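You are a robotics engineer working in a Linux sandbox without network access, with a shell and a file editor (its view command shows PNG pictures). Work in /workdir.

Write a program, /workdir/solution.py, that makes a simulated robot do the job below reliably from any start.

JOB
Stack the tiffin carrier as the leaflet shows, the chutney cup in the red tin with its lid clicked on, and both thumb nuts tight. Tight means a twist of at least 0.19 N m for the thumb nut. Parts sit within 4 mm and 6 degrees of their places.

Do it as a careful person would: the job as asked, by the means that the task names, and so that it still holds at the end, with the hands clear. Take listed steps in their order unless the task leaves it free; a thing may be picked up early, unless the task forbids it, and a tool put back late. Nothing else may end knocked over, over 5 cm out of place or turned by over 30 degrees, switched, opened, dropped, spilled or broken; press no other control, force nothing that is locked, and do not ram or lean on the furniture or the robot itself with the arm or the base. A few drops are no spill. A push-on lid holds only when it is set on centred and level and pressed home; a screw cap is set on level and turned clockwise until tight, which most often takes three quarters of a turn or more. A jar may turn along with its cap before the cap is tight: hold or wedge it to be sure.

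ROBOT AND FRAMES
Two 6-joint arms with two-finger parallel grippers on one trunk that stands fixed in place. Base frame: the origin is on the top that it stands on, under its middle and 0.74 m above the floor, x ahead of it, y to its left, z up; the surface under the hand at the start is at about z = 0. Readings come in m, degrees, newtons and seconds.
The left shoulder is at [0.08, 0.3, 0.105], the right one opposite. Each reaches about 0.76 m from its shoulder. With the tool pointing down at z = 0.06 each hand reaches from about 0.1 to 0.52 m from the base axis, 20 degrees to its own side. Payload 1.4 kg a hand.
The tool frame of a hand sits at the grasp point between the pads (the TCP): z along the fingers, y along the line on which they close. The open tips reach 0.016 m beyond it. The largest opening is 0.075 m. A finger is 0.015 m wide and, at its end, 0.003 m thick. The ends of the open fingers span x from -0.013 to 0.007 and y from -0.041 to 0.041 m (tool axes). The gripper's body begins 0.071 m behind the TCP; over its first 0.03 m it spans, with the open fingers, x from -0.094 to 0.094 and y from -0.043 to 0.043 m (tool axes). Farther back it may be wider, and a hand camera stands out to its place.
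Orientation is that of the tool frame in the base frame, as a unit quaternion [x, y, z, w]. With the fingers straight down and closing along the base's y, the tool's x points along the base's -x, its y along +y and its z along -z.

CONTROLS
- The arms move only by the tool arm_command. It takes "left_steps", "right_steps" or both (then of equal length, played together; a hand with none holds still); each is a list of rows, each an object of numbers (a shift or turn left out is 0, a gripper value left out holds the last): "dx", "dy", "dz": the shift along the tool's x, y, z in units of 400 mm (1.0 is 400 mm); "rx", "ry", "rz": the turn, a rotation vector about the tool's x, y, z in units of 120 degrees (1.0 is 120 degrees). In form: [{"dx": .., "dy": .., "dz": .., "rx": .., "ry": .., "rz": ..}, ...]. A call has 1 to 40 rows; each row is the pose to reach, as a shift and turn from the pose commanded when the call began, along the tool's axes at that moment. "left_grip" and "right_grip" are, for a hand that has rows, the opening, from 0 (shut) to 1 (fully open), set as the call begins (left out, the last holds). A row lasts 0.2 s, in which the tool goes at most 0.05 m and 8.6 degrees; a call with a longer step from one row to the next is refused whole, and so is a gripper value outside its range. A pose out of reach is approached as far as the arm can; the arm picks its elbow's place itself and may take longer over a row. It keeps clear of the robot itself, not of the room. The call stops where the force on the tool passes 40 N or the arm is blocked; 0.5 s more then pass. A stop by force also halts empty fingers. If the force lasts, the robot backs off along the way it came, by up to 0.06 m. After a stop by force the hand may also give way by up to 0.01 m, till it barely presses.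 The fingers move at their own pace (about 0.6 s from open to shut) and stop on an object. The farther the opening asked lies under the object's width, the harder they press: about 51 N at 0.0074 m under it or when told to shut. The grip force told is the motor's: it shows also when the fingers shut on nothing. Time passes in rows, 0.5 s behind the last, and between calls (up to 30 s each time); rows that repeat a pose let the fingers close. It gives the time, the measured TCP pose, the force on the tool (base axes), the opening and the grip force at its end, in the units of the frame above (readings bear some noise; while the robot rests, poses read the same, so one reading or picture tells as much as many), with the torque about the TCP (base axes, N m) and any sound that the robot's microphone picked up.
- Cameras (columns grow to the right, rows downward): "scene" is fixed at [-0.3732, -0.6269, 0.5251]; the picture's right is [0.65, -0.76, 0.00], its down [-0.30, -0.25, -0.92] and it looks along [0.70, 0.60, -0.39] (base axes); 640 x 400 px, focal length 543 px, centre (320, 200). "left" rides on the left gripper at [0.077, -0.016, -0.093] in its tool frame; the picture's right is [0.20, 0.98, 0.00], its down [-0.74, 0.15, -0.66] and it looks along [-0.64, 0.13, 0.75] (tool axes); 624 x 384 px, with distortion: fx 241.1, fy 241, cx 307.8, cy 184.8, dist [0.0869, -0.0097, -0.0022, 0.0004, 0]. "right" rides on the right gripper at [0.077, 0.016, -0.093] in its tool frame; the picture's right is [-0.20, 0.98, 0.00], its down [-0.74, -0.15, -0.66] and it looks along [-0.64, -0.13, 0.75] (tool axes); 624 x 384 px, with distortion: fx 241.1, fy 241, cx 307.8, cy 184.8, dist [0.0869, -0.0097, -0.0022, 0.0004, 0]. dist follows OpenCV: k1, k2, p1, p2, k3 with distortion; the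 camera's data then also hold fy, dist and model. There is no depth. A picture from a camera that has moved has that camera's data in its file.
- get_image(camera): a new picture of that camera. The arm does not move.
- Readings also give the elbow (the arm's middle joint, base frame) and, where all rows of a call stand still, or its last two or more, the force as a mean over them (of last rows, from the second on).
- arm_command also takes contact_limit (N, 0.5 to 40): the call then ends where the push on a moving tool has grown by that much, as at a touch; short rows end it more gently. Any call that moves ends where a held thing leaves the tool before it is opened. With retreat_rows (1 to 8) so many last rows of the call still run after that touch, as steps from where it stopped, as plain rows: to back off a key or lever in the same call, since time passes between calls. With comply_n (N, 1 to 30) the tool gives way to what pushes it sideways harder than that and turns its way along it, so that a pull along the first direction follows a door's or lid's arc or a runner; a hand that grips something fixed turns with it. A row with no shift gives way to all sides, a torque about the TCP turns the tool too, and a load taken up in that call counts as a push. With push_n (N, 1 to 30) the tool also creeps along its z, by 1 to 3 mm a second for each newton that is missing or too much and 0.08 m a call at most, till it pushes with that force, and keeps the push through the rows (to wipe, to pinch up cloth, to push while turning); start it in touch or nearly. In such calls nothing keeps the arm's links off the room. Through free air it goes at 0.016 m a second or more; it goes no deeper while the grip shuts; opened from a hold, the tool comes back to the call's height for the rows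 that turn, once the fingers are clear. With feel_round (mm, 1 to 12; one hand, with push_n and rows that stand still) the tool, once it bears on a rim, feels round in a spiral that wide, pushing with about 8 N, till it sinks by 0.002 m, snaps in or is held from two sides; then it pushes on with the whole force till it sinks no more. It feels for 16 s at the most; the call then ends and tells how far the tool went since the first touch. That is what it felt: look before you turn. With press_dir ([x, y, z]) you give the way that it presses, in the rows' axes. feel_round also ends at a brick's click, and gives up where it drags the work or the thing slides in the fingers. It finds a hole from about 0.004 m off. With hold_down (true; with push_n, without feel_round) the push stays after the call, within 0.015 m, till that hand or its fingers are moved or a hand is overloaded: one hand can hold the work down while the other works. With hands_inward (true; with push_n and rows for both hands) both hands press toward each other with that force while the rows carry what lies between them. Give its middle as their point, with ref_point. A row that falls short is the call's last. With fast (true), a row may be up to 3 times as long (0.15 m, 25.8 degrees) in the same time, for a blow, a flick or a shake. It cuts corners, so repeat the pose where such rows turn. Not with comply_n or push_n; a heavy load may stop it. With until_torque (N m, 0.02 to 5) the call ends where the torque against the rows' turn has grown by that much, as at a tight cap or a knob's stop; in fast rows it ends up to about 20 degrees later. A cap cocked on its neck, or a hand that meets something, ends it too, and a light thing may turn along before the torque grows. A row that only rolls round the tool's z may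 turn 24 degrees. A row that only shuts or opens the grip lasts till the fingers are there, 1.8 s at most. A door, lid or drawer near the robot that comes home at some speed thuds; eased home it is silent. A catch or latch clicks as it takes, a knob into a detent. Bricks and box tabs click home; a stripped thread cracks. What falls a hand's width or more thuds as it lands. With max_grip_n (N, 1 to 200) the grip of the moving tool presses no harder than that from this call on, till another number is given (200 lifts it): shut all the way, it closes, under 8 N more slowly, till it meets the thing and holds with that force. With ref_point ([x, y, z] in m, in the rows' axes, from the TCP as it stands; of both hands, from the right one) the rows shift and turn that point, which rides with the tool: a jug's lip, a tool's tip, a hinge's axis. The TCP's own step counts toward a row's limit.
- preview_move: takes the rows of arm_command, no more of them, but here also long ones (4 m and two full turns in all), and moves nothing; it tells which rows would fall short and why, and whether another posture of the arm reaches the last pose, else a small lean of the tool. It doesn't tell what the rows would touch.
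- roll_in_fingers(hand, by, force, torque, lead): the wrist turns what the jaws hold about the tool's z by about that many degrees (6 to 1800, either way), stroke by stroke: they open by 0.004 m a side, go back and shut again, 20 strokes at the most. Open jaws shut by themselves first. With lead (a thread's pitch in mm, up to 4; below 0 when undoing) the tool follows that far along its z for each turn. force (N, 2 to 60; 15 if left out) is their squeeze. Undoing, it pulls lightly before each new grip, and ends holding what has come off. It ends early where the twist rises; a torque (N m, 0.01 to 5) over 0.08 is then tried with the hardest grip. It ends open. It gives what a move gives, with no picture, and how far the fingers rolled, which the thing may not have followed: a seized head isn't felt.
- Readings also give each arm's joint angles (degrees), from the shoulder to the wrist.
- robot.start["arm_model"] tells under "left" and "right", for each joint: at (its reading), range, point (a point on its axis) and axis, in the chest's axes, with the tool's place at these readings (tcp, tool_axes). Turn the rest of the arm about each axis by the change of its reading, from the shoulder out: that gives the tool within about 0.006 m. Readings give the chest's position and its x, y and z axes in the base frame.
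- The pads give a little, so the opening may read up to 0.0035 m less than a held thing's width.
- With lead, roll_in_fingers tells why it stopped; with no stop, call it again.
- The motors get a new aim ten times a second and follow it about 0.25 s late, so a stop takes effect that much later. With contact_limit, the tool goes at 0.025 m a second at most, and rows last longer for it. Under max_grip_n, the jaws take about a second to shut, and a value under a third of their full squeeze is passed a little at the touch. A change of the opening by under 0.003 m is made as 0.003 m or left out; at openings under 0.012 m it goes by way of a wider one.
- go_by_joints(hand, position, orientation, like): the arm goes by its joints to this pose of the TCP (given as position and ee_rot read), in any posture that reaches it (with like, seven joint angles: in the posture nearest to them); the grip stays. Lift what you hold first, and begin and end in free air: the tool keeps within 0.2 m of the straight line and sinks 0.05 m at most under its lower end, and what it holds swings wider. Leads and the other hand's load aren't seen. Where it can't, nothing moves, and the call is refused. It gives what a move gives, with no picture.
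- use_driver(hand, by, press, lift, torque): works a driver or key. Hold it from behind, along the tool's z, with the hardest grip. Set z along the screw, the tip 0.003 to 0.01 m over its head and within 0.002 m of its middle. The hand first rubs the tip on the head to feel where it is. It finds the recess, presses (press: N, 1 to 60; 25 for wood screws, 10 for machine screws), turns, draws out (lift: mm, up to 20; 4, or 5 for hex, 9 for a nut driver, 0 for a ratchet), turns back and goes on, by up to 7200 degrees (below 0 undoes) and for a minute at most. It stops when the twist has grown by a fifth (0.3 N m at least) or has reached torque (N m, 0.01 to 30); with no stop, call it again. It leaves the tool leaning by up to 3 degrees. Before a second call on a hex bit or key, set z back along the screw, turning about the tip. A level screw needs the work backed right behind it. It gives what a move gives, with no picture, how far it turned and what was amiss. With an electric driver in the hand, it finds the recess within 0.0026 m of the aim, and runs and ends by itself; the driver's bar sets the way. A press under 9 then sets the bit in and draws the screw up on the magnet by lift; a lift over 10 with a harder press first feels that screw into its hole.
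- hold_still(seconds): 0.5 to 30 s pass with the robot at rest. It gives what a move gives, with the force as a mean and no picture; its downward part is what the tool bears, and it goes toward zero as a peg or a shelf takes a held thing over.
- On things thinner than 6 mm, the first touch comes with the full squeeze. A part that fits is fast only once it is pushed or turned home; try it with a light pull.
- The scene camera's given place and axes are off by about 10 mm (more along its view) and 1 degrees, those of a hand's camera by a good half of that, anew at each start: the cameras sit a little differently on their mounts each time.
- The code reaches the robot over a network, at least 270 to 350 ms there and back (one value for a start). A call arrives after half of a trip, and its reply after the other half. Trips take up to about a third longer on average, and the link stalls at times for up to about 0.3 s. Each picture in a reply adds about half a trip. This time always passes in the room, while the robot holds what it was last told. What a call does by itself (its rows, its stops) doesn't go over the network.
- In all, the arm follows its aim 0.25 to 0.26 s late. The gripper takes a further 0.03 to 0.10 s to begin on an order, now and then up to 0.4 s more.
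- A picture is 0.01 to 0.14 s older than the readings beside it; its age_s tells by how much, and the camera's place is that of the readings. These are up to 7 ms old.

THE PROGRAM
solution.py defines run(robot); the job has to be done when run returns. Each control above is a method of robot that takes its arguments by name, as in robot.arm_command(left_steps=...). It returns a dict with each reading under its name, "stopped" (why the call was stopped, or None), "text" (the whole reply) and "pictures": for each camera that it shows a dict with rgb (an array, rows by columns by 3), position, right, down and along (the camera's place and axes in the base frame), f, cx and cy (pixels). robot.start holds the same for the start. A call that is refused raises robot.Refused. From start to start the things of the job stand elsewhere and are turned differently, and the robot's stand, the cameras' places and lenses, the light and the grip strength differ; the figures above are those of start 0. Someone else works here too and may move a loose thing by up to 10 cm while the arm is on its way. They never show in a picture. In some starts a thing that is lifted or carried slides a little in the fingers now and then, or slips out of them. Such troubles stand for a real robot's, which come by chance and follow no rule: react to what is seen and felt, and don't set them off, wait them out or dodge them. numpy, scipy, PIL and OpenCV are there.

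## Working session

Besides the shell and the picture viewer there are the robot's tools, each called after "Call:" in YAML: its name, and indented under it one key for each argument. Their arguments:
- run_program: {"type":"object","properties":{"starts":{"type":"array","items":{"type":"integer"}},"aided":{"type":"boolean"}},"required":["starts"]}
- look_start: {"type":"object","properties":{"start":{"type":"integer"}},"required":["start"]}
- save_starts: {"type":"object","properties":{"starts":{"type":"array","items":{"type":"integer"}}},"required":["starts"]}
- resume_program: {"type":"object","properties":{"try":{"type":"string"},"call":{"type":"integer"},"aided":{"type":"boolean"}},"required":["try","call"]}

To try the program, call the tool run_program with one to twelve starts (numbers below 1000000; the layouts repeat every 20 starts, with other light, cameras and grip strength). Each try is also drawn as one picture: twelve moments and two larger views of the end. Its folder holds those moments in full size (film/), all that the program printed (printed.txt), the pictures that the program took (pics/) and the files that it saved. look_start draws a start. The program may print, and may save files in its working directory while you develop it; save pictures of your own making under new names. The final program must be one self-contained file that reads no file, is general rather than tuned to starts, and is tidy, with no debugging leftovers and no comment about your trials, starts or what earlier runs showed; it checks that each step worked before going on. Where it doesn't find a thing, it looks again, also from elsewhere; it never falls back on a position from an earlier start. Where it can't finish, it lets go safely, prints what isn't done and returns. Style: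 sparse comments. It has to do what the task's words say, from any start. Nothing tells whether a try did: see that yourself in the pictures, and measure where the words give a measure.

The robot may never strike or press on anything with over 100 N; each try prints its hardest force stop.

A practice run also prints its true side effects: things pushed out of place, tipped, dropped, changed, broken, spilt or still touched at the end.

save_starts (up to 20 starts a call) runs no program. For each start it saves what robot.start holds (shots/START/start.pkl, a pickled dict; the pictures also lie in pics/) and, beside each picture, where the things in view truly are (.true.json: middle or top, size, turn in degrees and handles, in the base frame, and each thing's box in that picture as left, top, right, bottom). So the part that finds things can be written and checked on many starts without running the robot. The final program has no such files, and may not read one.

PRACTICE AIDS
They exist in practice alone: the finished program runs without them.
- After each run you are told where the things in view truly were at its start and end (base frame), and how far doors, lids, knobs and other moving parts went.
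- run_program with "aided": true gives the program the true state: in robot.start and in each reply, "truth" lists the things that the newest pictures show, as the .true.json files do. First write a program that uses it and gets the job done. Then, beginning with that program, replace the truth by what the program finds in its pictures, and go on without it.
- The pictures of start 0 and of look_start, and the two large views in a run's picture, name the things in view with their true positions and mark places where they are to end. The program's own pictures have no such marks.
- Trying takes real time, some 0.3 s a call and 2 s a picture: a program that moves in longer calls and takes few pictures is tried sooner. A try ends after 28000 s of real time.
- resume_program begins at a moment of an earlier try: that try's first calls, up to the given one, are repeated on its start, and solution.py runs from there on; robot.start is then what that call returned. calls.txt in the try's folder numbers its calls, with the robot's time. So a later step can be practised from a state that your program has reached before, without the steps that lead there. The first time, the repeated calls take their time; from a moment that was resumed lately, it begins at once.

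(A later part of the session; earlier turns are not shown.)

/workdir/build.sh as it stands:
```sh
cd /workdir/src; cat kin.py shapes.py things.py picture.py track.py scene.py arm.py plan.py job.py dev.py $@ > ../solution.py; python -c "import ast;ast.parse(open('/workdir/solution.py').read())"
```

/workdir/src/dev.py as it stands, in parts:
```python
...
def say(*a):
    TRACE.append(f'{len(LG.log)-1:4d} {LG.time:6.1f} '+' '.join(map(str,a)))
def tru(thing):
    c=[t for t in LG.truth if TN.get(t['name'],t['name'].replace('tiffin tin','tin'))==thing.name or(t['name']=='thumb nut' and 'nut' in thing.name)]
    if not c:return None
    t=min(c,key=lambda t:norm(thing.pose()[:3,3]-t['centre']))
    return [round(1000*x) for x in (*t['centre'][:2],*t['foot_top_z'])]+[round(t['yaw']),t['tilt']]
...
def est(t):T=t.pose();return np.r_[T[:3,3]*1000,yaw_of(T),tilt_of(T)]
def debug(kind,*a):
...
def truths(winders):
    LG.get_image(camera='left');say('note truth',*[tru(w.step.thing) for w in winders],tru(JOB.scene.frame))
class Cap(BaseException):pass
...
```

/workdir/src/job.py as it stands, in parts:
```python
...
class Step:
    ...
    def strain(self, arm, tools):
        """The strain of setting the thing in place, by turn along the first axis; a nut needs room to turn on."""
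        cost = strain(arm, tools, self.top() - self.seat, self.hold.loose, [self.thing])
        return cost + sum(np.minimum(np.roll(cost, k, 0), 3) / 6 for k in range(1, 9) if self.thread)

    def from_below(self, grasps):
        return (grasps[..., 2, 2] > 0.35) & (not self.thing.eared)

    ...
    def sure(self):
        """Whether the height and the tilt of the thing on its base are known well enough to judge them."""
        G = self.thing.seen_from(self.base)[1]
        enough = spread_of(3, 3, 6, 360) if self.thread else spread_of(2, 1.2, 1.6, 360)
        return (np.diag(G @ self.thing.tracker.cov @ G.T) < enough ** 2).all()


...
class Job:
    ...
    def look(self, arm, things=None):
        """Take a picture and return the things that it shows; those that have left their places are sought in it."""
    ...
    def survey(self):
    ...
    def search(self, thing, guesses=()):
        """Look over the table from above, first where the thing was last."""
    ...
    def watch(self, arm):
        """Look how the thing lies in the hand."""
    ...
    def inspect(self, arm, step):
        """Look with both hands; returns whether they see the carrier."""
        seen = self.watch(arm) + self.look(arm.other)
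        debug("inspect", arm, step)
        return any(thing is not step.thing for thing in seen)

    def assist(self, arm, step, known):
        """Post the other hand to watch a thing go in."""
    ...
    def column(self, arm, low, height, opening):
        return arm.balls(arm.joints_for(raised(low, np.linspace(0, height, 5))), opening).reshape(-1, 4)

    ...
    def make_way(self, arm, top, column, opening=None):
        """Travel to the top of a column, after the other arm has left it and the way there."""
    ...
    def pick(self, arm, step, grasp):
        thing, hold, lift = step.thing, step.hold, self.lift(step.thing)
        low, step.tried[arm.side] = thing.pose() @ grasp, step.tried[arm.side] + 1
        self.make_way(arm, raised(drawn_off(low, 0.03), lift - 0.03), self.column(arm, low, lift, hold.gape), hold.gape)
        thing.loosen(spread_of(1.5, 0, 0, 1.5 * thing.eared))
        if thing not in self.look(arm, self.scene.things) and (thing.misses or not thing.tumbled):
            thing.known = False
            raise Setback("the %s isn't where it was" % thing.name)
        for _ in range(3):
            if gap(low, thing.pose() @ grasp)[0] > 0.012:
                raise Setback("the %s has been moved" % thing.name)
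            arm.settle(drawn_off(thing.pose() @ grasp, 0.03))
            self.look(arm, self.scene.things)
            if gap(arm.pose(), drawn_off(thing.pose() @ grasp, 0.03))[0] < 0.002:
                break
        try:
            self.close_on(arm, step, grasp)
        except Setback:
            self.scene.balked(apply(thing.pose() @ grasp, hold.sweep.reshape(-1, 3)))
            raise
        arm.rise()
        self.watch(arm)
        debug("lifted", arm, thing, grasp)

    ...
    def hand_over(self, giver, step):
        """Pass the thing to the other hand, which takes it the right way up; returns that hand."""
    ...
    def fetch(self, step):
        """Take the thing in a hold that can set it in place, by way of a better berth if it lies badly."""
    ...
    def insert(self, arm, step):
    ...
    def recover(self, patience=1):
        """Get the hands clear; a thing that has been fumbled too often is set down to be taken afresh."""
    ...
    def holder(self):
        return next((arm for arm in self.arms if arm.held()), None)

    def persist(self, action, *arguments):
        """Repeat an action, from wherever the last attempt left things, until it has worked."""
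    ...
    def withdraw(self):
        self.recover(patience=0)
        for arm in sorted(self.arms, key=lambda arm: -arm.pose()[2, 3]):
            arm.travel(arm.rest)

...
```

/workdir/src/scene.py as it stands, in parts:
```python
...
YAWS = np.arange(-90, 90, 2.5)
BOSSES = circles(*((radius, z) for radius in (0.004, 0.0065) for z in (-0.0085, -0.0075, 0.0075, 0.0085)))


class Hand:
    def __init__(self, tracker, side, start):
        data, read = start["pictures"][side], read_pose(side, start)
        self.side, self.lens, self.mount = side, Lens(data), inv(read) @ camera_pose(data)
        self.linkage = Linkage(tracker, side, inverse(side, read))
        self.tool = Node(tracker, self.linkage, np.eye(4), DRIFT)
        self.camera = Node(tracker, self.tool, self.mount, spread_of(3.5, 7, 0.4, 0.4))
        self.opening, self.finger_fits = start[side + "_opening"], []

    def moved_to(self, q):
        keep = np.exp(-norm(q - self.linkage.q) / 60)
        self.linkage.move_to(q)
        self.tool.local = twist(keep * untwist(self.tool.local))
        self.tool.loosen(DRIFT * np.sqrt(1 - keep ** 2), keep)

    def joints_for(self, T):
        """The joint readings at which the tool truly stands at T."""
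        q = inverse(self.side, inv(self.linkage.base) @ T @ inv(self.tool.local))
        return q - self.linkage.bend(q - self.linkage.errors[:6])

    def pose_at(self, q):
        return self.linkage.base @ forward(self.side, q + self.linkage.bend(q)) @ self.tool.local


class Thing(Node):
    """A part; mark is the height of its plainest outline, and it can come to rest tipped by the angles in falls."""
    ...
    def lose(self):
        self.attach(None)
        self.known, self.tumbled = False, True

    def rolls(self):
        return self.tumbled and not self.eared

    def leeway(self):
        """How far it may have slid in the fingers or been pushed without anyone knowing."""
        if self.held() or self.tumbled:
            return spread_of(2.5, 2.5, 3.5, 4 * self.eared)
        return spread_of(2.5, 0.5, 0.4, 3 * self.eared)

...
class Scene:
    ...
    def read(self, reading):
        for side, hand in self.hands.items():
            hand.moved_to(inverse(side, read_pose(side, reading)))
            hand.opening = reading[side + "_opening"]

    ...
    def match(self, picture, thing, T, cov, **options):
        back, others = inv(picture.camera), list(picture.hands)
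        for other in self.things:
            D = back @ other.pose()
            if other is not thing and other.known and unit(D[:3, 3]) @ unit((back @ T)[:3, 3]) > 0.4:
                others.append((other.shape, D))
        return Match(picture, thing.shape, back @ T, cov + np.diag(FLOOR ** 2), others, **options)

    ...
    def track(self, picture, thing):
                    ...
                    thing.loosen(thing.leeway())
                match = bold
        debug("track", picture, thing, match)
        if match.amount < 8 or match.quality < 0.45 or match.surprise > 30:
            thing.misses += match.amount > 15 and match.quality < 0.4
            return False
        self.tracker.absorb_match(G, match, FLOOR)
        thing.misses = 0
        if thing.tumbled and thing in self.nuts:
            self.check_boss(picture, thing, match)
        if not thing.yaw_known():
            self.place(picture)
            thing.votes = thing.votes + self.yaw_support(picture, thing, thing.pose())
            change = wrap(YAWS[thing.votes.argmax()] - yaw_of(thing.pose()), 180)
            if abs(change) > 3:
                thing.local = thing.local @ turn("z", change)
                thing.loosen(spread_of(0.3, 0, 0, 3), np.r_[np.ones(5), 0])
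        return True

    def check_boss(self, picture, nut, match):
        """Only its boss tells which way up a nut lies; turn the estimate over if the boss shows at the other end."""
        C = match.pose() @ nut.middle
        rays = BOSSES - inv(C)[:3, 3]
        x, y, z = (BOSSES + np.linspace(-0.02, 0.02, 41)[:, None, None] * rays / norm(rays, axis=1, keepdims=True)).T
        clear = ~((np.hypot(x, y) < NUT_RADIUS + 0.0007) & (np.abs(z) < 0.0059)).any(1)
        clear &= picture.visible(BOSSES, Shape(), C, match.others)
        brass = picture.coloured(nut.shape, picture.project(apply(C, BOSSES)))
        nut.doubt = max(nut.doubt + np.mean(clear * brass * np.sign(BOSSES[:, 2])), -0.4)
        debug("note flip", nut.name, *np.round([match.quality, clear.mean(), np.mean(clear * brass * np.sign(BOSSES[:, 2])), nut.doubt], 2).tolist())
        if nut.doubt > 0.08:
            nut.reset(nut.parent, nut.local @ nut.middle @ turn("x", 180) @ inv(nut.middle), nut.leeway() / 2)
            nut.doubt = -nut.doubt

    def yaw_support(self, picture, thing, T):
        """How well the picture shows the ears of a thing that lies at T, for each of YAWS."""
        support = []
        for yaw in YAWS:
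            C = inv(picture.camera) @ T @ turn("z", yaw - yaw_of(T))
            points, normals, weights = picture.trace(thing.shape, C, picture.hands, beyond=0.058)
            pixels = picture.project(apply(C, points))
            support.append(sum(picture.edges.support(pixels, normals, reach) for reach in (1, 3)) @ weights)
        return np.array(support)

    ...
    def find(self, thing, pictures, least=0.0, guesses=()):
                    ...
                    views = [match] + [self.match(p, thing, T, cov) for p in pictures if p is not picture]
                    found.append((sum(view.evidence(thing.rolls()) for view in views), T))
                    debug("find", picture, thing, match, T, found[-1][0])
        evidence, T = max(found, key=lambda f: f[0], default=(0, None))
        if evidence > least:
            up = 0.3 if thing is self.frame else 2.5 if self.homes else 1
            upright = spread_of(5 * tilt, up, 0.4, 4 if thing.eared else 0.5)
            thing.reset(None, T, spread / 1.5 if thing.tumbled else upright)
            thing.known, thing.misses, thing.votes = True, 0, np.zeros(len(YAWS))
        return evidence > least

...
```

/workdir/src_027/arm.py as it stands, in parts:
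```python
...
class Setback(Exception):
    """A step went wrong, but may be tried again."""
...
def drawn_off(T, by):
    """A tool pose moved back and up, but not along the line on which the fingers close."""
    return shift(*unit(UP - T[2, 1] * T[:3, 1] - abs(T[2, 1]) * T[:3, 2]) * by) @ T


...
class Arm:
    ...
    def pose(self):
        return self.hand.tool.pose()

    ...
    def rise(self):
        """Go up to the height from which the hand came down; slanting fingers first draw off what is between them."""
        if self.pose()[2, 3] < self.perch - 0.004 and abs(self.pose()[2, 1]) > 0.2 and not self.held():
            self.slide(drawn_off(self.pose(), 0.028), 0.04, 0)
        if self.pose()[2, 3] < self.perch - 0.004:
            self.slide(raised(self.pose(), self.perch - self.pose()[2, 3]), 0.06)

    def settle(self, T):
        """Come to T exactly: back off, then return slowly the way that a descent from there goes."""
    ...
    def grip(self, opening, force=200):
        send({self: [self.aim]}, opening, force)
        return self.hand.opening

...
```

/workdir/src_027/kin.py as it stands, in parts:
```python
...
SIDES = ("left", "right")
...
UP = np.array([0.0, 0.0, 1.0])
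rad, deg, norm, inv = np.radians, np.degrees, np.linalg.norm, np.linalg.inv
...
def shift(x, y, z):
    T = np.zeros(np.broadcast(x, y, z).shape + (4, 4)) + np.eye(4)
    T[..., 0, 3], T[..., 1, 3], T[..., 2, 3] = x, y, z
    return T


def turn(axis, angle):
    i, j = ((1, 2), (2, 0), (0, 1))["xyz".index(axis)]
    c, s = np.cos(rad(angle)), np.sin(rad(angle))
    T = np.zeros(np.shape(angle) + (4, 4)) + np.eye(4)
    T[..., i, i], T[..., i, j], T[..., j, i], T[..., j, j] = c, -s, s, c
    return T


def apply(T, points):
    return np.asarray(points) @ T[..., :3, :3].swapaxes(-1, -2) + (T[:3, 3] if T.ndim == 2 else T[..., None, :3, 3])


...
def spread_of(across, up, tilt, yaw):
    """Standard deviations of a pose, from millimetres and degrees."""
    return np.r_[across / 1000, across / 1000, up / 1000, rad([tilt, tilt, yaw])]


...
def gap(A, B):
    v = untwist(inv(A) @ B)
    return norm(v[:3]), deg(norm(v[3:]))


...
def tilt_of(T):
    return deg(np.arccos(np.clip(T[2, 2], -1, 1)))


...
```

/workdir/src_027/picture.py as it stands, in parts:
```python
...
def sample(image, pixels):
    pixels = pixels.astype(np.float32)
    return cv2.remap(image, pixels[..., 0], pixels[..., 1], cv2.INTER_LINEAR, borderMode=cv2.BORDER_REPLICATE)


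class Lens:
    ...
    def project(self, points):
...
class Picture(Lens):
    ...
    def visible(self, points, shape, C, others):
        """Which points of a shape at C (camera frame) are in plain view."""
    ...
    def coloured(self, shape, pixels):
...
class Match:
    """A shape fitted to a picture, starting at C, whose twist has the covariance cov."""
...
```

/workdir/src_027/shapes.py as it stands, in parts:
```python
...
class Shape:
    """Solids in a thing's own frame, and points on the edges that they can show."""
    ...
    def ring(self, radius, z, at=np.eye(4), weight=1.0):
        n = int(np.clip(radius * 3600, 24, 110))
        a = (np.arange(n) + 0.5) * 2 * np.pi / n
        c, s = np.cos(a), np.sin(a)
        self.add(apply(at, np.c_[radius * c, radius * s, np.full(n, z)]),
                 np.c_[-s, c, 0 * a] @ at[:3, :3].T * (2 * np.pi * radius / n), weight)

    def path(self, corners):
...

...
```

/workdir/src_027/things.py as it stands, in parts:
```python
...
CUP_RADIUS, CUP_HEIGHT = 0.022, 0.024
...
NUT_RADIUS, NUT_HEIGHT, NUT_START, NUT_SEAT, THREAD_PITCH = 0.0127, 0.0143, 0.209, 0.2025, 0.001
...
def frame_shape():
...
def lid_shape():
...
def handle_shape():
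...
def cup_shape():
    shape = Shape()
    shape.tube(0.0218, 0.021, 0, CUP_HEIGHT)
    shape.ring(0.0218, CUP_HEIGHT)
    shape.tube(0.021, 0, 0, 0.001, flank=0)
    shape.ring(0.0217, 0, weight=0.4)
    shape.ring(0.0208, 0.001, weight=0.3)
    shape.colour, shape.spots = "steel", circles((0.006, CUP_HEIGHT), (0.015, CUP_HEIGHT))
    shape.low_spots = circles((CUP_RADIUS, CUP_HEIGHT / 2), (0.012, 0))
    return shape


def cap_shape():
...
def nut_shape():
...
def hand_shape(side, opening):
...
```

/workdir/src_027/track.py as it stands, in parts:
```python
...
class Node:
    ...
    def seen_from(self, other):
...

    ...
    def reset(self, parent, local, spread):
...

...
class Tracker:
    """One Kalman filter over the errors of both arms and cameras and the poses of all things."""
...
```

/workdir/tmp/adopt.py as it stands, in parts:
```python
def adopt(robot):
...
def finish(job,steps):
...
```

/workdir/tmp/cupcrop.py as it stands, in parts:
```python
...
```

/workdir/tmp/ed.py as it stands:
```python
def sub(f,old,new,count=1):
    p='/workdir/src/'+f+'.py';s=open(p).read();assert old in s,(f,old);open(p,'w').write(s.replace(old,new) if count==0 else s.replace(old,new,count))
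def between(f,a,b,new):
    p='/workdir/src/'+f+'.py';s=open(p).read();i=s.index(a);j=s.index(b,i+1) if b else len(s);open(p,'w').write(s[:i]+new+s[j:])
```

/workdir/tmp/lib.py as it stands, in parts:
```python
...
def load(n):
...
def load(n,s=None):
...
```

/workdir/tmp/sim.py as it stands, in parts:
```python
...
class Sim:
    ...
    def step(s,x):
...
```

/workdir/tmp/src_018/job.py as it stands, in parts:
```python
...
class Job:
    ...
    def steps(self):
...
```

```bash
cd /workdir; export OMP_NUM_THREADS=1; cat > tmp/c6.py <<'E'
import pickle,numpy as np,cv2
from numpy.polynomial.polynomial import polyvander2d
O=pickle.load(open('tmp/cuppatch.pkl','rb'))
g=np.arange(-.030,.0301,.0005);X,Y=np.meshgrid(g,g);R=np.hypot(X,Y)
def feat(o,r=.017,deg=(3,3),cen=(-3,-1,1,3),w=1.2):
    e=o['e'];m=(R<r)&o['vis'];m[1::2]=False;m[:,1::2]=False
    t=o['tone'].mean(2)[m];x,y=X[m]/r,Y[m]/r
    k=.023/e[2];s=(np.hypot(X+(X-e[0])*k,Y+Y*k)-.0208)[m]*1000
    if min((s<-2).sum(),(s>2).sum())<80:return None
    A=polyvander2d(x,y,deg);B=np.c_[A,np.tanh((s[:,None]-cen)/w)]
    a,b=(np.mean((t-M@np.linalg.lstsq(M,t,rcond=None)[0])**2) for M in(A,B))
    return np.sqrt(a-b),1-b/a,np.sqrt(a)
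for kw in(dict(),dict(deg=(2,2)),dict(deg=(2,4)),dict(deg=(4,4)),dict(cen=(-2,0,2)),dict(cen=(-1,1)),dict(cen=(-2,0,2),w=.8),dict(r=.0185),dict(r=.0185,deg=(2,4)),dict(r=.0185,deg=(3,5))):
    F=[(o['closed'],feat(o,**kw)) for o in O];C=np.array([f for c,f in F if f and c]);U=np.array([f for c,f in F if f and not c])
    print(kw,len(C),len(U),'amp',np.round(np.percentile(C[:,0],[50,90,100]),2),np.round(np.percentile(U[:,0],[0,2,10,50]),2),'share',np.round(np.percentile(C[:,1],[50,90,100]),2),np.round(np.percentile(U[:,1],[0,2,10,50]),2))
F=sorted([(feat(o)[0],i) for i,o in enumerate(O) if feat(o) and not o['closed']])[:16]
ims=[]
for f,i in F:
    o=O[i];im=((np.expm1(o['tone']/60)*40/255)**.7*255).clip(0,255).astype(np.uint8);im[~o['vis']]//=3;im=cv2.resize(im,(190,190),interpolation=cv2.INTER_CUBIC)
    cv2.circle(im,(95,95),int(21.8/30*95),(255,0,0));cv2.putText(im,f"{o['name']} {f:.2f} {np.linalg.norm(o['e']):.2f} {o['q']:.1f}",(2,10),0,.35,(255,255,0),1,cv2.LINE_AA);ims.append(im)
cv2.imwrite('tmp/a.png',np.vstack([np.hstack(ims[:8]),np.hstack(ims[8:])])[:,:,::-1])
E
python tmp/c6.py
```

```text
{} 20 123 amp [0.18 0.4  1.35] [0.15 0.43 1.06 2.27] share [0.03 0.18 0.32] [0.01 0.07 0.19 0.43]
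{'deg': (2, 2)} 20 123 amp [0.23 1.03 1.4 ] [0.17 0.58 1.61 2.79] share [0.04 0.19 0.38] [0.01 0.03 0.24 0.41]
{'deg': (2, 4)} 20 123 amp [0.17 0.97 1.41] [0.21 0.6  1.69 2.69] share [0.06 0.31 0.4 ] [0.01 0.05 0.32 0.58]
{'deg': (4, 4)} 20 123 amp [0.1  0.42 0.66] [0.12 0.36 0.79 1.6 ] share [0.03 0.16 0.17] [0.01 0.05 0.25 0.48]
{'cen': (-2, 0, 2)} 20 123 amp [0.14 0.32 1.18] [0.11 0.41 0.98 2.18] share [0.02 0.13 0.25] [0.   0.06 0.16 0.38]
{'cen': (-1, 1)} 20 123 amp [0.11 0.26 0.94] [0.1  0.35 0.85 2.  ] share [0.01 0.09 0.16] [0.   0.04 0.13 0.31]
{'cen': (-2, 0, 2), 'w': 0.8} 20 123 amp [0.13 0.3  1.1 ] [0.11 0.39 0.93 2.14] share [0.01 0.12 0.21] [0.   0.05 0.15 0.35]
{'r': 0.0185} 21 136 amp [0.2  0.48 1.39] [0.26 0.53 1.21 2.43] share [0.03 0.18 0.26] [0.01 0.05 0.15 0.41]
{'r': 0.0185, 'deg': (2, 4)} 21 136 amp [0.18 1.08 1.36] [0.34 0.85 1.69 2.71] share [0.06 0.22 0.37] [0.02 0.08 0.26 0.53]
{'r': 0.0185, 'deg': (3, 5)} 21 136 amp [0.21 0.56 1.41] [0.14 0.45 1.01 2.23] share [0.04 0.21 0.31] [0.01 0.07 0.25 0.54]
```

View /workdir/tmp/a.png

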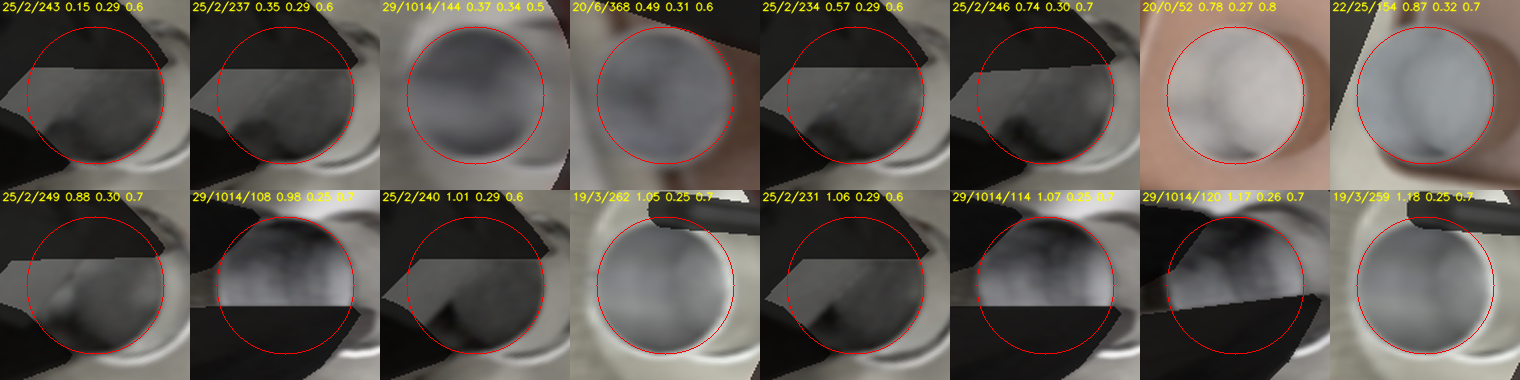

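```bash
cd /workdir; export OMP_NUM_THREADS=1; python - <<'E'
import sys;sys.path.insert(0,'tmp')
from ed import *
sub('things','''    shape.ring(0.0217, 0, weight=0.4)
''','''    shape.ring(0.0218, 0.001, weight=0.4)
    shape.ring(0.0206, 0, weight=0.6)
''')
sub('scene','''for z in (-0.0085, -0.0075, 0.0075, 0.0085)))
''','''for z in (-0.0085, -0.0075, 0.0075, 0.0085)))
MOUTH = np.array([(x, y, 0) for x in range(-18, 19) for y in range(-18, 19) if np.hypot(x, y) < 18]) / 1000
CONVINCED = 0.08  # how far the signs of which way up a thing lies have to add up
''')
sub('scene','''        if thing.tumbled and thing in self.nuts:
            self.check_boss(picture, thing, match)
''','''        if thing.tumbled and thing in self.nuts + [self.cup]:
            self.check_way_up(picture, thing, match)
''')
between('scene','    def check_boss(','    def yaw_support(','''    def check_way_up(self, picture, thing, match):
        """A nut or the cup looks much alike both ways up; turn the estimate over once the signs speak against it."""
        sign = (mouth_below if thing is self.cup else boss_above)(picture, thing, match)
        thing.doubt = max(thing.doubt + sign, -5 * CONVINCED)
        debug("note flip", thing.name, *np.round([match.quality, sign, thing.doubt], 3).tolist(), tru(thing), round(tilt_of(thing.pose())))
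        if thing.doubt > CONVINCED:
            over = thing.local @ thing.middle @ turn("x", 180) @ inv(thing.middle)
            thing.reset(thing.parent, over, thing.leeway() / 2)
            thing.doubt = -thing.doubt

''')
sub('scene','''class Hand:
''','''def boss_above(picture, nut, match):
    """How much more brass shows where a boss would be on top of the nut than where it should be."""
    C = match.pose() @ nut.middle
    rays = BOSSES - inv(C)[:3, 3]
    x, y, z = (BOSSES + np.linspace(-0.02, 0.02, 41)[:, None, None] * rays / norm(rays, axis=1, keepdims=True)).T
    clear = ~((np.hypot(x, y) < NUT_RADIUS + 0.0007) & (np.abs(z) < 0.0059)).any(1)
    clear &= picture.visible(BOSSES, Shape(), C, match.others)
    brass = picture.coloured(nut.shape, picture.project(apply(C, BOSSES)))
    return np.mean(clear * brass * np.sign(BOSSES[:, 2]))


def mouth_below(picture, cup, match):
    """How likely the cup is open at the wrong end: its bottom is smooth, its mouth shows the edge of its floor."""
    C = match.pose() @ cup.middle
    eye = inv(C)[:3, 3]
    points = MOUTH + np.sign(eye[2]) * CUP_HEIGHT / 2 * UP
    points = points[picture.visible(points, Shape(), C, match.others)]
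    behind = points + (points - eye) * CUP_HEIGHT / max(abs(eye[2]) - CUP_HEIGHT / 2, 0.001)
    off_floor = 1000 * (norm(behind[:, :2], axis=1) - 0.0208)
    if len(points) < 0.8 * len(MOUTH) or norm(eye) > 0.28 or min(np.mean(off_floor < -2), np.mean(off_floor > 2)) < 0.1:
        return 0.0
    tone = sample(picture.tone, picture.project(apply(C, points))[None])[0].mean(1)
    smooth = np.polynomial.polynomial.polyvander2d(*points.T[:2] / CUP_RADIUS, (3, 3))
    edged = np.c_[smooth, np.tanh((off_floor[:, None] - (-3, -1, 1, 3)) / 1.2)]
    plain, with_edge = (terms @ np.linalg.lstsq(terms, tone, rcond=None)[0] for terms in (smooth, edged))
    return -np.sign(eye[2]) * np.interp(np.std(with_edge - plain), (0.3, 0.75, 1.9), (-0.7, 0, 0.7)) * CONVINCED


class Hand:
''')
sub('scene','''            thing.known, thing.misses, thing.votes = True, 0, np.zeros(len(YAWS))''','''            thing.known, thing.misses, thing.votes, thing.doubt = True, 0, np.zeros(len(YAWS)), 0.0''')
sub('job','''        for _ in range(3):
            if gap(low, thing.pose() @ grasp)[0] > 0.012:
                raise Setback("the %s has been moved" % thing.name)
            arm.settle(drawn_off(thing.pose() @ grasp, 0.03))
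            self.look(arm, self.scene.things)
            if gap(arm.pose(), drawn_off(thing.pose() @ grasp, 0.03))[0] < 0.002:
                break
''','''        for count in range(4):
            if np.greater(gap(low, thing.pose() @ grasp), (0.012, 90)).any():
                raise Setback("the %s has been moved" % thing.name)
            poised = drawn_off(thing.pose() @ grasp, 0.03)
            if count == 3 or count and gap(arm.pose(), poised)[0] < 0.002:
                break
            arm.settle(poised)
            self.look(arm, self.scene.things)
''')
sub('job','''        debug("inspect", arm, step)
        return any(thing is not step.thing for thing in seen)''','''        debug("inspect", arm, step)
        if step.from_below(inv(step.thing.local)):
            raise Setback("the %s is upside down" % step.thing.name)
        return any(thing is not step.thing for thing in seen)''')
E
cat > tmp/c7.py <<'E'
exec(open('tmp/cupcrop.py').read().split("if __name__")[0])
sh=dict(zip(('green tin','blue tin','yellow tin','red tin'),map(tin_shape,('green','blue','yellow','red'))));sh.update({'frame':frame_shape(),'cup lid':cap_shape(),'tiffin lid':lid_shape(),'handle':handle_shape(),'first thumb nut':nut_shape(),'second thumb nut':nut_shape()})
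cup=Thing(Tracker(),'c',cup_shape(),CUP_RADIUS,CUP_HEIGHT,CUP_HEIGHT,.2,False,[90,180]);R=[]
for s in S:
    if norm(s['C'][:3,3])>.31:continue
    p=Picture(dict(s['pic'],rgb=cv2.imdecode(s['pic']['rgb'],1)));C=s['C']
    if abs(s['est']-s['tilt'])>90:C=C@shift(0,0,.024)@turn('x',180)
    others=[(sh[n] if n in sh else hand_shape(n,s['openings'][n]),D) for n,D in s['others']]
    m=Match(p,cup.shape,C,np.diag(spread_of(1,1,1,.2)**2),others);a=mouth_below(p,cup,m)/CONVINCED
    if not a:continue
    m=Match(p,cup.shape,C@shift(0,0,.024)@turn('x',180),np.diag(spread_of(1,1,1,.2)**2),others);b=mouth_below(p,cup,m)/CONVINCED
    R.append((inv(C)[2,3]<0,s['z']>.1,a,b))
    if a>-.2 or b<.2:print(s['run'],s['call'],R[-1])
R=np.array(R,float)
for c in(0,1):
  for z in(0,1):
    A=R[(R[:,0]==c)&(R[:,1]==z)]
    if len(A):print('closed',c,'high',z,len(A),np.percentile(A[:,2],[0,50,90,100]).round(2).tolist(),np.percentile(A[:,3],[0,10,50,100]).round(2).tolist())
E
python tmp/c7.py; for f in runs/0{15,16,17,18,19,20,21,22,23,25}_*/trace.txt; do awk -v f=$f '/setback it slipped/{s=1} s&&/refound/{print f,$0; s=0}' $f; done | cut -c6-200
```

```text
019_start3 259 (np.False_, True, np.float64(-0.14336353802429133), np.float64(0.17416611343082927))
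019_start3 262 (np.False_, True, np.float64(-0.14578902474809396), np.float64(0.0923067455865461))
020_start0 66 (np.False_, False, np.float64(-0.21714850215444081), np.float64(0.1575523467182376))
020_start6 102 (np.False_, False, np.float64(-0.14029140394956383), np.float64(0.14934090882034742))
029_start1014 48 (np.True_, False, np.float64(0.2952596406793586), np.float64(-0.2856861716018129))
029_start1014 50 (np.True_, False, np.float64(0.341883183081736), np.float64(-0.32122120459398534))
029_start1014 127 (np.False_, True, np.float64(-0.1744300669430913), np.float64(0.4716465366254659))
closed 0 high 0 33 [-0.7, -0.7, -0.38, -0.14] [0.15, 0.48, 0.7, 0.7]
closed 0 high 1 63 [-0.7, -0.7, -0.62, -0.14] [0.09, 0.67, 0.7, 0.7]
closed 1 high 0 16 [-0.7, -0.7, -0.01, 0.34] [-0.32, -0.01, 0.7, 0.7]
closed 1 high 1 3 [-0.7, -0.7, -0.7, -0.7] [0.7, 0.7, 0.7, 0.7]
019_start0/trace.txt  387  935.0 refound tiffin lid [ 438.3 -194.1    2.6   87.9    0.6] [438, -193, 4, 29, -92, 0]
020_start5/trace.txt  302 1010.8 refound second thumb nut [299.5  51.9  10.7  -0.    4.2] [298, 53, 14, 30, 37, 178]
022_start36/trace.txt  287  660.6 refound cup lid [370.3 -33.2   4.9  -0.    0.6] [369, -32, 4, 14, -92, 0]
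022_start36/trace.txt  458 1005.7 refound first thumb nut [311.8 -20.1   4.5   0.    2. ] [311, -22, 4, 19, -82, 0]awk: fatal: cannot open file `runs/021_*/trace.txt' for reading: No such file or directory
```

```bash
cd /workdir; for f in runs/0*_start*/trace.txt; do case $f in runs/9*) continue;; esac; awk -v f=$f '/grasp |lifted /{g=$3" "$4" "$5" "$6" "$7; gt=$2} /setback it slipped|short .*left the tool/{if($0~/short/){print f,$1,$2,"after",g,gt; s=1}} s&&/refound/{print "      ",$0; s=0}' $f; done | cut -c1-200; for r in runs/024_* runs/027_*; do echo $r $(grep -c slipped $r/printed.txt) $(grep go_by $r/calls.txt | awk 'NR%2{print $1}' | head -4); done
```

```text
runs/019_start0/trace.txt 380 913.2 after grasp right tiffin lid off 909.3
        387  935.0 refound tiffin lid [ 438.3 -194.1    2.6   87.9    0.6] [438, -193, 4, 29, -92, 0]
runs/019_start0/trace.txt 973 2278.5 after lifted left second thumb nut 1416.8
       1062 2522.5 refound second thumb nut [ 422.7  -37.7  200.6 -153.9    6.5] [420, -38, 202, 216, 13, 0]
runs/019_start0/trace.txt 1091 2596.5 after lifted left second thumb nut 1416.8
runs/019_start0/trace.txt 1152 2748.3 after lifted right first thumb nut 2695.7
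runs/019_start1/trace.txt 566 1328.3 after grasp right second thumb nut 1323.8
runs/019_start3/trace.txt 647 1612.4 after lifted right second thumb nut 1073.5
runs/019_start3/trace.txt 682 1710.2 after lifted left first thumb nut 1680.0
runs/020_start0/trace.txt 884 2044.7 after lifted left second thumb nut 1315.6
runs/022_start36/trace.txt 278 637.9 after grasp right cup lid off 633.1
        287  660.6 refound cup lid [370.3 -33.2   4.9  -0.    0.6] [369, -32, 4, 14, -92, 0]
runs/022_start36/trace.txt 448 979.6 after grasp right first thumb nut 976.5
        458 1005.7 refound first thumb nut [311.8 -20.1   4.5   0.    2. ] [311, -22, 4, 19, -82, 0]
runs/022_start36/trace.txt 567 1267.6 after lifted right second thumb nut 1152.6
        577 1291.6 refound tiffin lid [ 411.4 -179.   173.1   20.     0.3] [410, -180, 173, 198, -160, 0]
runs/024_start1004 0
runs/024_start1007 0
runs/024_start1008 0
runs/024_start1010 0
runs/027_start1011 1 492
runs/027_start1013 1 399
runs/027_start1014 2 87 241 366 376
runs/027_start1015 0
```

```bash
cd /workdir; export OMP_NUM_THREADS=1; python - <<'E'
import sys;sys.path.insert(0,'tmp')
from ed import *
sub('job','''        """Whether the height and the tilt of the thing on its base are known well enough to judge them."""
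        G = self.thing.seen_from(self.base)[1]
''','''        """Whether the height, the tilt and the way up of the thing on its base are known well enough to judge them."""
        if self.thing.rolls() and self.thing.doubt > -CONVINCED:
            return False
        G = self.thing.seen_from(self.base)[1]
''')
E
sed -n 80,90p runs/027_start1014/calls.txt | tr '\n' ';'; echo; sed -n 485,494p runs/027_start1011/calls.txt| tr '\n' ';'; echo;  sed -n 392,401p runs/027_start1013/calls.txt| tr '\n' ';'; echo
cat > tmp/pc.py <<'E'
# pictures nearest after given calls: pc.py folder:call,... 
import sys,glob,cv2,numpy as np
ims=[]
for a in sys.argv[1:]:
    folder,call,offs=a.split(':');calls=[l.split() for l in open(f'runs/{folder}/calls.txt')];n=sum(c[3]=='get_image' for c in calls[:int(call)])
    files=sorted([f for f in glob.glob(f'runs/{folder}/pics/*.png') if not f.split('/')[-1].startswith('000')],key=lambda f:int(f.split('/')[-1].split('_')[0]))
    for o in eval('['+offs+']'):
        f=files[n+o];im=cv2.imread(f);im=cv2.resize((255*(im/255)**.75).astype(np.uint8),None,fx=.7,fy=.7,interpolation=cv2.INTER_AREA);cv2.putText(im,folder[-4:]+' '+f.split('/')[-1],(4,14),0,.5,(0,255,255),1,cv2.LINE_AA);ims.append(im)
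while len(ims)%4:ims.append(0*ims[0])
cv2.imwrite('tmp/a.png',np.vstack([np.hstack(ims[i:i+4]) for i in range(0,len(ims),4)]))
E
python tmp/pc.py 027_start1014:87:-2,-1,0,1 027_start1011:492:-2,-1,0,1 027_start1013:399:-2,-1,0,1
```

```text
80 232.7 s get_image;81 237.3 s arm_command;82 237.6 s get_image;83 240.9 s arm_command;84 242.4 s arm_command;85 243.7 s arm_command;86 245.7 s arm_command;87 246.8 s go_by_joints;88 248.0 s go_by_joints;89 253.9 s arm_command;90 258.1 s arm_command;
485 1202.9 s arm_command;486 1203.2 s get_image;487 1207.4 s arm_command;488 1207.7 s get_image;489 1210.8 s arm_command;490 1212.0 s arm_command;491 1214.8 s arm_command;492 1215.8 s go_by_joints;493 1216.8 s go_by_joints;494 1225.4 s arm_command;
392 960.3 s arm_command;393 960.6 s get_image;394 966.4 s arm_command;395 966.7 s get_image;396 969.7 s arm_command;397 971.0 s arm_command;398 973.1 s arm_command;399 974.1 s go_by_joints;400 975.1 s go_by_joints;401 977.0 s arm_command;
```

View /workdir/tmp/a.png

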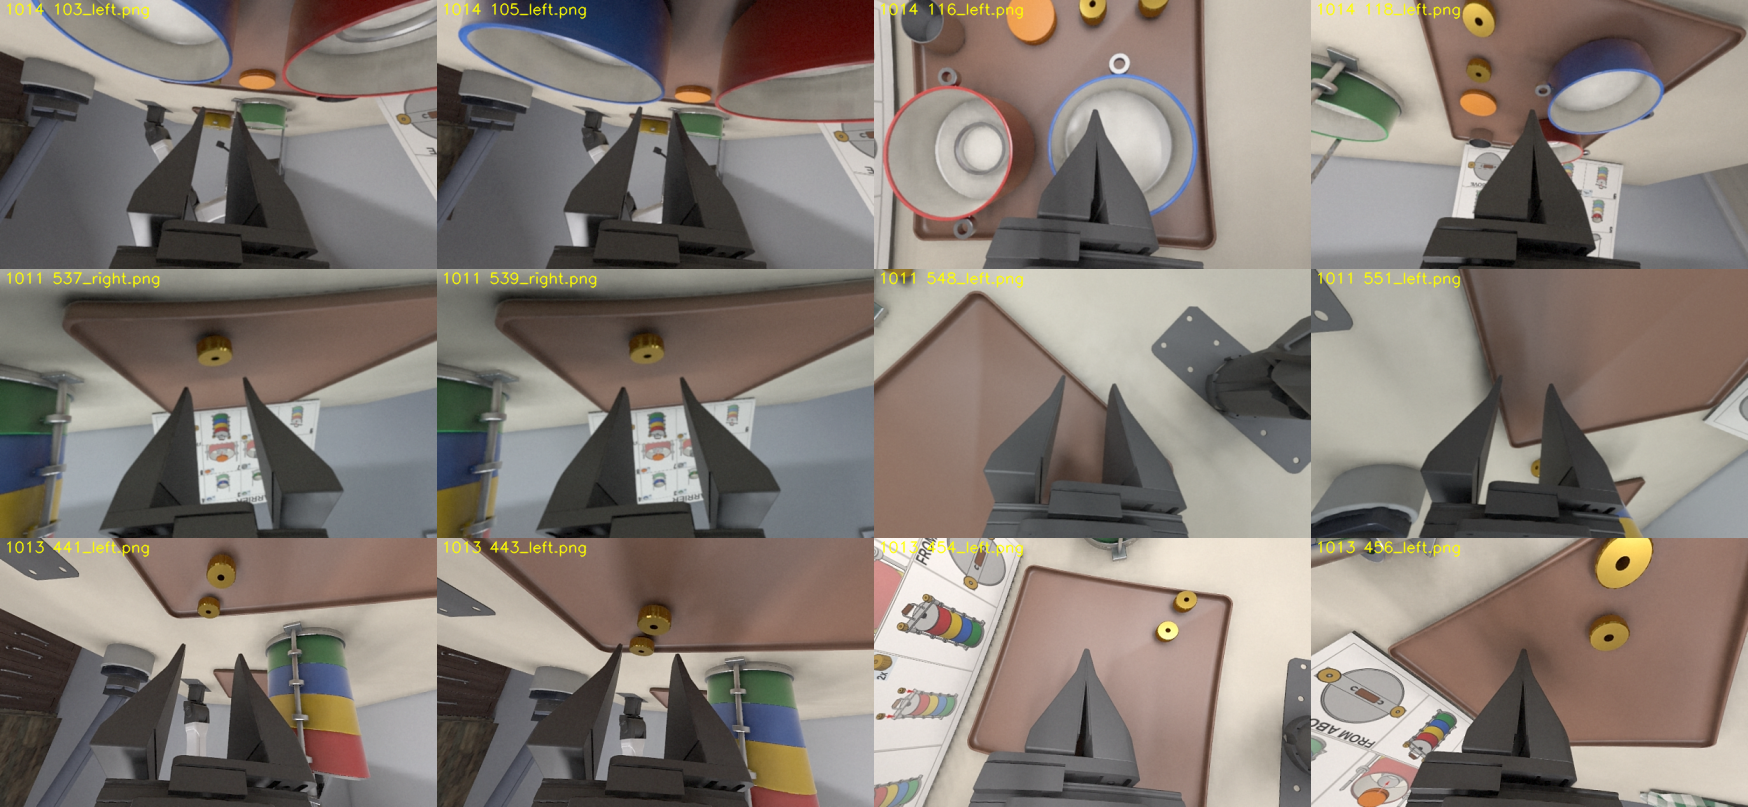

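```bash
cd /workdir; cat > tmp/cuptest.py <<'E'
def main(robot):
    job=adopt(robot);finish(job,job.steps[4:6]);job.withdraw()
E
sh build.sh ../tmp/adopt.py ../tmp/cuptest.py
```

```text
(no output)
```

Call:
resume_program:
  try: "027_start1014"
  call: 242
  aided: true

```text
start 1014: the program ran to its end; ended at 1036 s after 151 calls; force stops 0; side effects: none; picture: runs/030_start1014/film.png
truly, at the start (base frame, m): tiffin frame middle [0.423, -0.084, 0.106], turned 159.0 degrees; green tiffin tin middle [0.442, -0.47, 0.028], turned -86.0 degrees; blue tiffin tin middle [0.298, 0.22, 0.028], turned -95.0 degrees; yellow tiffin tin middle [0.298, -0.292, 0.028], turned -93.0 degrees; red tiffin tin middle [0.442, 0.22, 0.028], turned -84.0 degrees; chutney cup middle [0.487, 0.092, 0.016], turned 52.0 degrees; tiffin lid middle [0.442, -0.292, 0.017], turned -94.0 degrees; tiffin handle middle [0.298, -0.47, 0.025], turned -82.0 degrees; chutney cup lid middle [0.385, 0.085, 0.009], turned -90.0 degrees; thumb nut middle [0.32, 0.085, 0.011], turned -90.0 degrees; thumb nut middle [0.263, 0.085, 0.011], turned -90.0 degrees; large tiffin tray middle [0.37, -0.38, 0.006], turned -90.0 degrees; small tiffin tray middle [0.37, 0.175, 0.006], turned -90.0 degrees; tiffin leaflet middle [0.648, 0.266, 0.133], turned -90.0 degrees; roti cloth middle [0.206, 0.631, 0.013], its own corners [[0.13, 0.636, 0.001], [0.206, 0.678, 0.001], [0.332, 0.682, 0.001], [0.219, 0.58, 0.001]], 30% lying open
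truly, at the end (base frame, m): tiffin frame middle [0.423, -0.084, 0.106], turned 159.0 degrees; green tiffin tin middle [0.424, -0.083, 0.029], turned -21.0 degrees; blue tiffin tin middle [0.424, -0.085, 0.071], turned -21.0 degrees; yellow tiffin tin middle [0.423, -0.084, 0.113], turned -21.0 degrees; red tiffin tin middle [0.425, -0.084, 0.155], turned -21.0 degrees; chutney cup middle [0.424, -0.083, 0.151], turned 170.0 degrees; tiffin lid middle [0.442, -0.292, 0.017], turned -94.0 degrees; tiffin handle middle [0.298, -0.47, 0.025], turned -82.0 degrees; chutney cup lid middle [0.424, -0.083, 0.161], turned -150.0 degrees; thumb nut middle [0.32, 0.085, 0.011], turned -90.0 degrees; thumb nut middle [0.263, 0.085, 0.011], turned -90.0 degrees; large tiffin tray middle [0.37, -0.38, 0.006], turned -90.0 degrees; roti cloth middle [0.206, 0.631, 0.013], its own corners [[0.13, 0.636, 0.001], [0.206, 0.678, 0.001], [0.332, 0.682, 0.001], [0.219, 0.58, 0.001]], 30% lying open; small tiffin tray middle [0.37, 0.175, 0.006], turned -90.0 degrees
```

```bash
cd /workdir; grep -E "note|setback|grasp|lifted|cand|refound|pressed|choose|jump" runs/030_start1014/trace.txt | cut -c1-200
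```

```text
  38  745.9   cand left [428.  90.  -1.] tilt 4 n 47 q 0.78 con 0.56 col 1.00 s 1.3 ev 1.93
  38  745.9   cand left [429.  90.  26.] tilt 180 n 52 q 0.77 con 0.61 col 0.83 s 0.0 ev 2.35
  42  758.0 note orient 0 [(17, 0.79, 1.0), (25, 0.72, 0.96), (30, 0.8, 1.0)]
  42  758.0 note flip chutney cup 0.807 0.056 0.056 [428, 89, 4, 28, 145, 180] 3
  42  758.0 note flip chutney cup 0.723 0.056 0.112 [428, 89, 4, 28, 145, 180] 2
  42  758.0 note flip chutney cup 0.629 0.0 -0.112 [428, 89, 4, 28, 145, 180] 179
  42  758.0 refound chutney cup [428.9  90.2  26.7   0.  179.2] [428, 89, 4, 28, 145, 180]
  42  758.0 choose chutney cup [np.float64(4.04), np.float64(4.72)]
  44  773.9 note flip chutney cup 0.594 -0.056 -0.168 [428, 89, 4, 28, 145, 180] 179
  46  779.6 note flip chutney cup 0.579 -0.056 -0.224 [428, 89, 4, 28, 145, 180] 179
  47  782.9 grasp left chutney cup off [ 0.5 -0.7 -0.  -0.   0.   0.1] lean 170 open 59.7 [428.3  90.8  26.7   0.  179.4] [428, 89, 4, 28, 145, 180]
  50  787.8 note flip chutney cup 0.7 -0.056 -0.28 [428, 92, 81, 105, 146, 180] 178
  50  787.8 lifted left chutney cup off [ 1.3 -0.6  1.5 -0.5 -1.4  0.1] lean 170 open 42.9 [430.3  92.5 103.    0.2 178.1] [428, 92, 81, 105, 146, 180]
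  50  787.8 note meeting [ 0.2 -0.1  0.2] 83 40
  55  811.4 note flip chutney cup 0.629 -0.053 -0.333 [246, -63, 127, 185, 19, 98] 98
  57  818.2 note flip chutney cup 0.785 0.0 -0.333 [246, -63, 127, 185, 19, 98] 99
  58  818.2 note flip chutney cup 0.673 -0.056 -0.389 [245, -63, 126, 185, 19, 98] 98
  60  824.6 note flip chutney cup 0.768 0.0 -0.389 [245, -62, 126, 185, 19, 98] 99
  61  824.6 note flip chutney cup 0.663 -0.056 -0.4 [245, -62, 126, 185, 19, 98] 98
  62  828.8 grasp right chutney cup off [-1.4 -0.6  1.   0.3 -0.1  0. ] lean 40 open 60.3 [ 242.4  -50.9  158.8 -154.5   98.5] [245, -62, 126, 184, 19, 98]
  66  835.2 note flip chutney cup 0.918 0.0 -0.4 [244, -62, 126, 184, 19, 98] 99
  66  835.2 lifted right chutney cup off [-0.8  0.4  1.2  1.2  0.2 -0.8] lean 40 open 42.9 [ 241.8  -51.4  157.5 -155.5   98.5] [244, -62, 126, 184, 19, 98]
  70  852.6 note flip chutney cup 0.912 0.0 -0.4 [426, -85, 222, 248, 171, 2] 2
  71  852.6 note flip chutney cup 0.708 0.0 -0.4 [426, -85, 222, 248, 171, 2] 2
  74  861.1 note flip chutney cup 0.918 0.0 -0.4 [426, -84, 150, 175, 172, 1] 1
  75  861.1 note flip chutney cup 0.619 0.0 -0.4 [425, -84, 149, 174, 172, 1] 1
  78  873.0 note flip chutney cup 0.919 0.0 -0.4 [424, -84, 149, 174, 172, 1] 1
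  79  873.0 note flip chutney cup 0.676 0.0 -0.4 [424, -84, 149, 174, 172, 1] 1
  88  886.9 note flip chutney cup 0.869 0.0 -0.4 [425, -83, 139, 163, 172, 0] 2
  90  890.4 note flip chutney cup 0.949 0.0 -0.4 [425, -83, 139, 163, 172, 0] 1
  92  895.7 note flip chutney cup 0.694 -0.056 -0.4 [425, -83, 139, 163, 172, 0] 1
  92  895.7 choose cup lid [np.float64(3.63), np.float64(2.81)]
 101  923.9 grasp right cup lid off [-0.2  1.3  0.6 -0.2 -0.2  0.1] lean 30 open 66.0 [378.5  82.7   3.5  -0.    0.3] [378, 83, 4, 14, -91, 0]
 104  929.1 lifted right cup lid off [ 1.3  0.4  1.5 -0.1 -1.3  0. ] lean 30 open 49.8 [377.9  83.1  91.2  -0.    2.4] [376, 83, 91, 102, -91, 1]
 145 1015.1 pressed 30 snap
```

```bash
cd /workdir; cat > tmp/droptest.py <<'E'
def main(robot):
    global JOB,CAP
    CAP=1500
    JOB=job=Job(robot);sc=job.scene;job.survey()
    rng=np.random.default_rng(int(abs(sc.frame.pose()[0,3])*1e6))
    def get(step):
        th=step.thing
        if not th.known:job.search(th)
        arm=job.holder() or job.fetch(step)
        if step.from_below(inv(th.local)):arm=job.hand_over(arm,step)
        job.watch(arm);say('note GOT',th.name,est(th),tru(th));step.tried=dict.fromkeys(SIDES,0)
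    def drop(step,home,lo,hi):
        th=step.thing;arm=job.holder()
        P=np.array([shift(*home[:2]+rng.uniform(-.015,.015,2),rng.uniform(.06,.11))@turn('z',rng.uniform(0,360))@turn('x',rng.uniform(lo,hi))@turn('z',rng.uniform(0,360))@inv(th.middle) for _ in range(1500)])
        T=P@inv(th.local);c=strain(arm,T,0,step.hold.gape);k=c.argmin()
        if not np.isfinite(c[k]):say('note no drop pose');return
        job.make_way(arm,T[k],job.column(arm,T[k],0,step.hold.gape))
        with suppress(Setback):arm.grip(step.hold.gape)
        th.lose();say('note DROP',th.name,round(tilt_of(P[k])));arm.perch=arm.pose()[2,3]+.03;arm.rise()
    S=job.steps
    for step,ranges in((S[4],[(50,100),(20,70),(60,120)]),(S[5],[(40,110)]),(S[7],[(20,60)]),(S[8],[(30,100)])):
        th=step.thing;sc.focus=[th,step.base]
        try:
            if not th.known:job.persist(job.search,th)
            home=th.pose()[:3,3].copy()
            for lo,hi in ranges:
                job.persist(get,step)
                with suppress(Setback):drop(step,home,lo,hi)
            if step is S[4]:job.persist(job.put,step);say('note PUT',th.name,est(th),tru(th))
            else:job.persist(get,step);job.persist(job.recover,0)
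        except Unfinished as e:
            say('note UNFINISHED',e);print('unfinished',e)
            with suppress(Exception):job.recover(0)
    job.withdraw()
E
sh build.sh ../tmp/droptest.py
```

```text
(no output)
```

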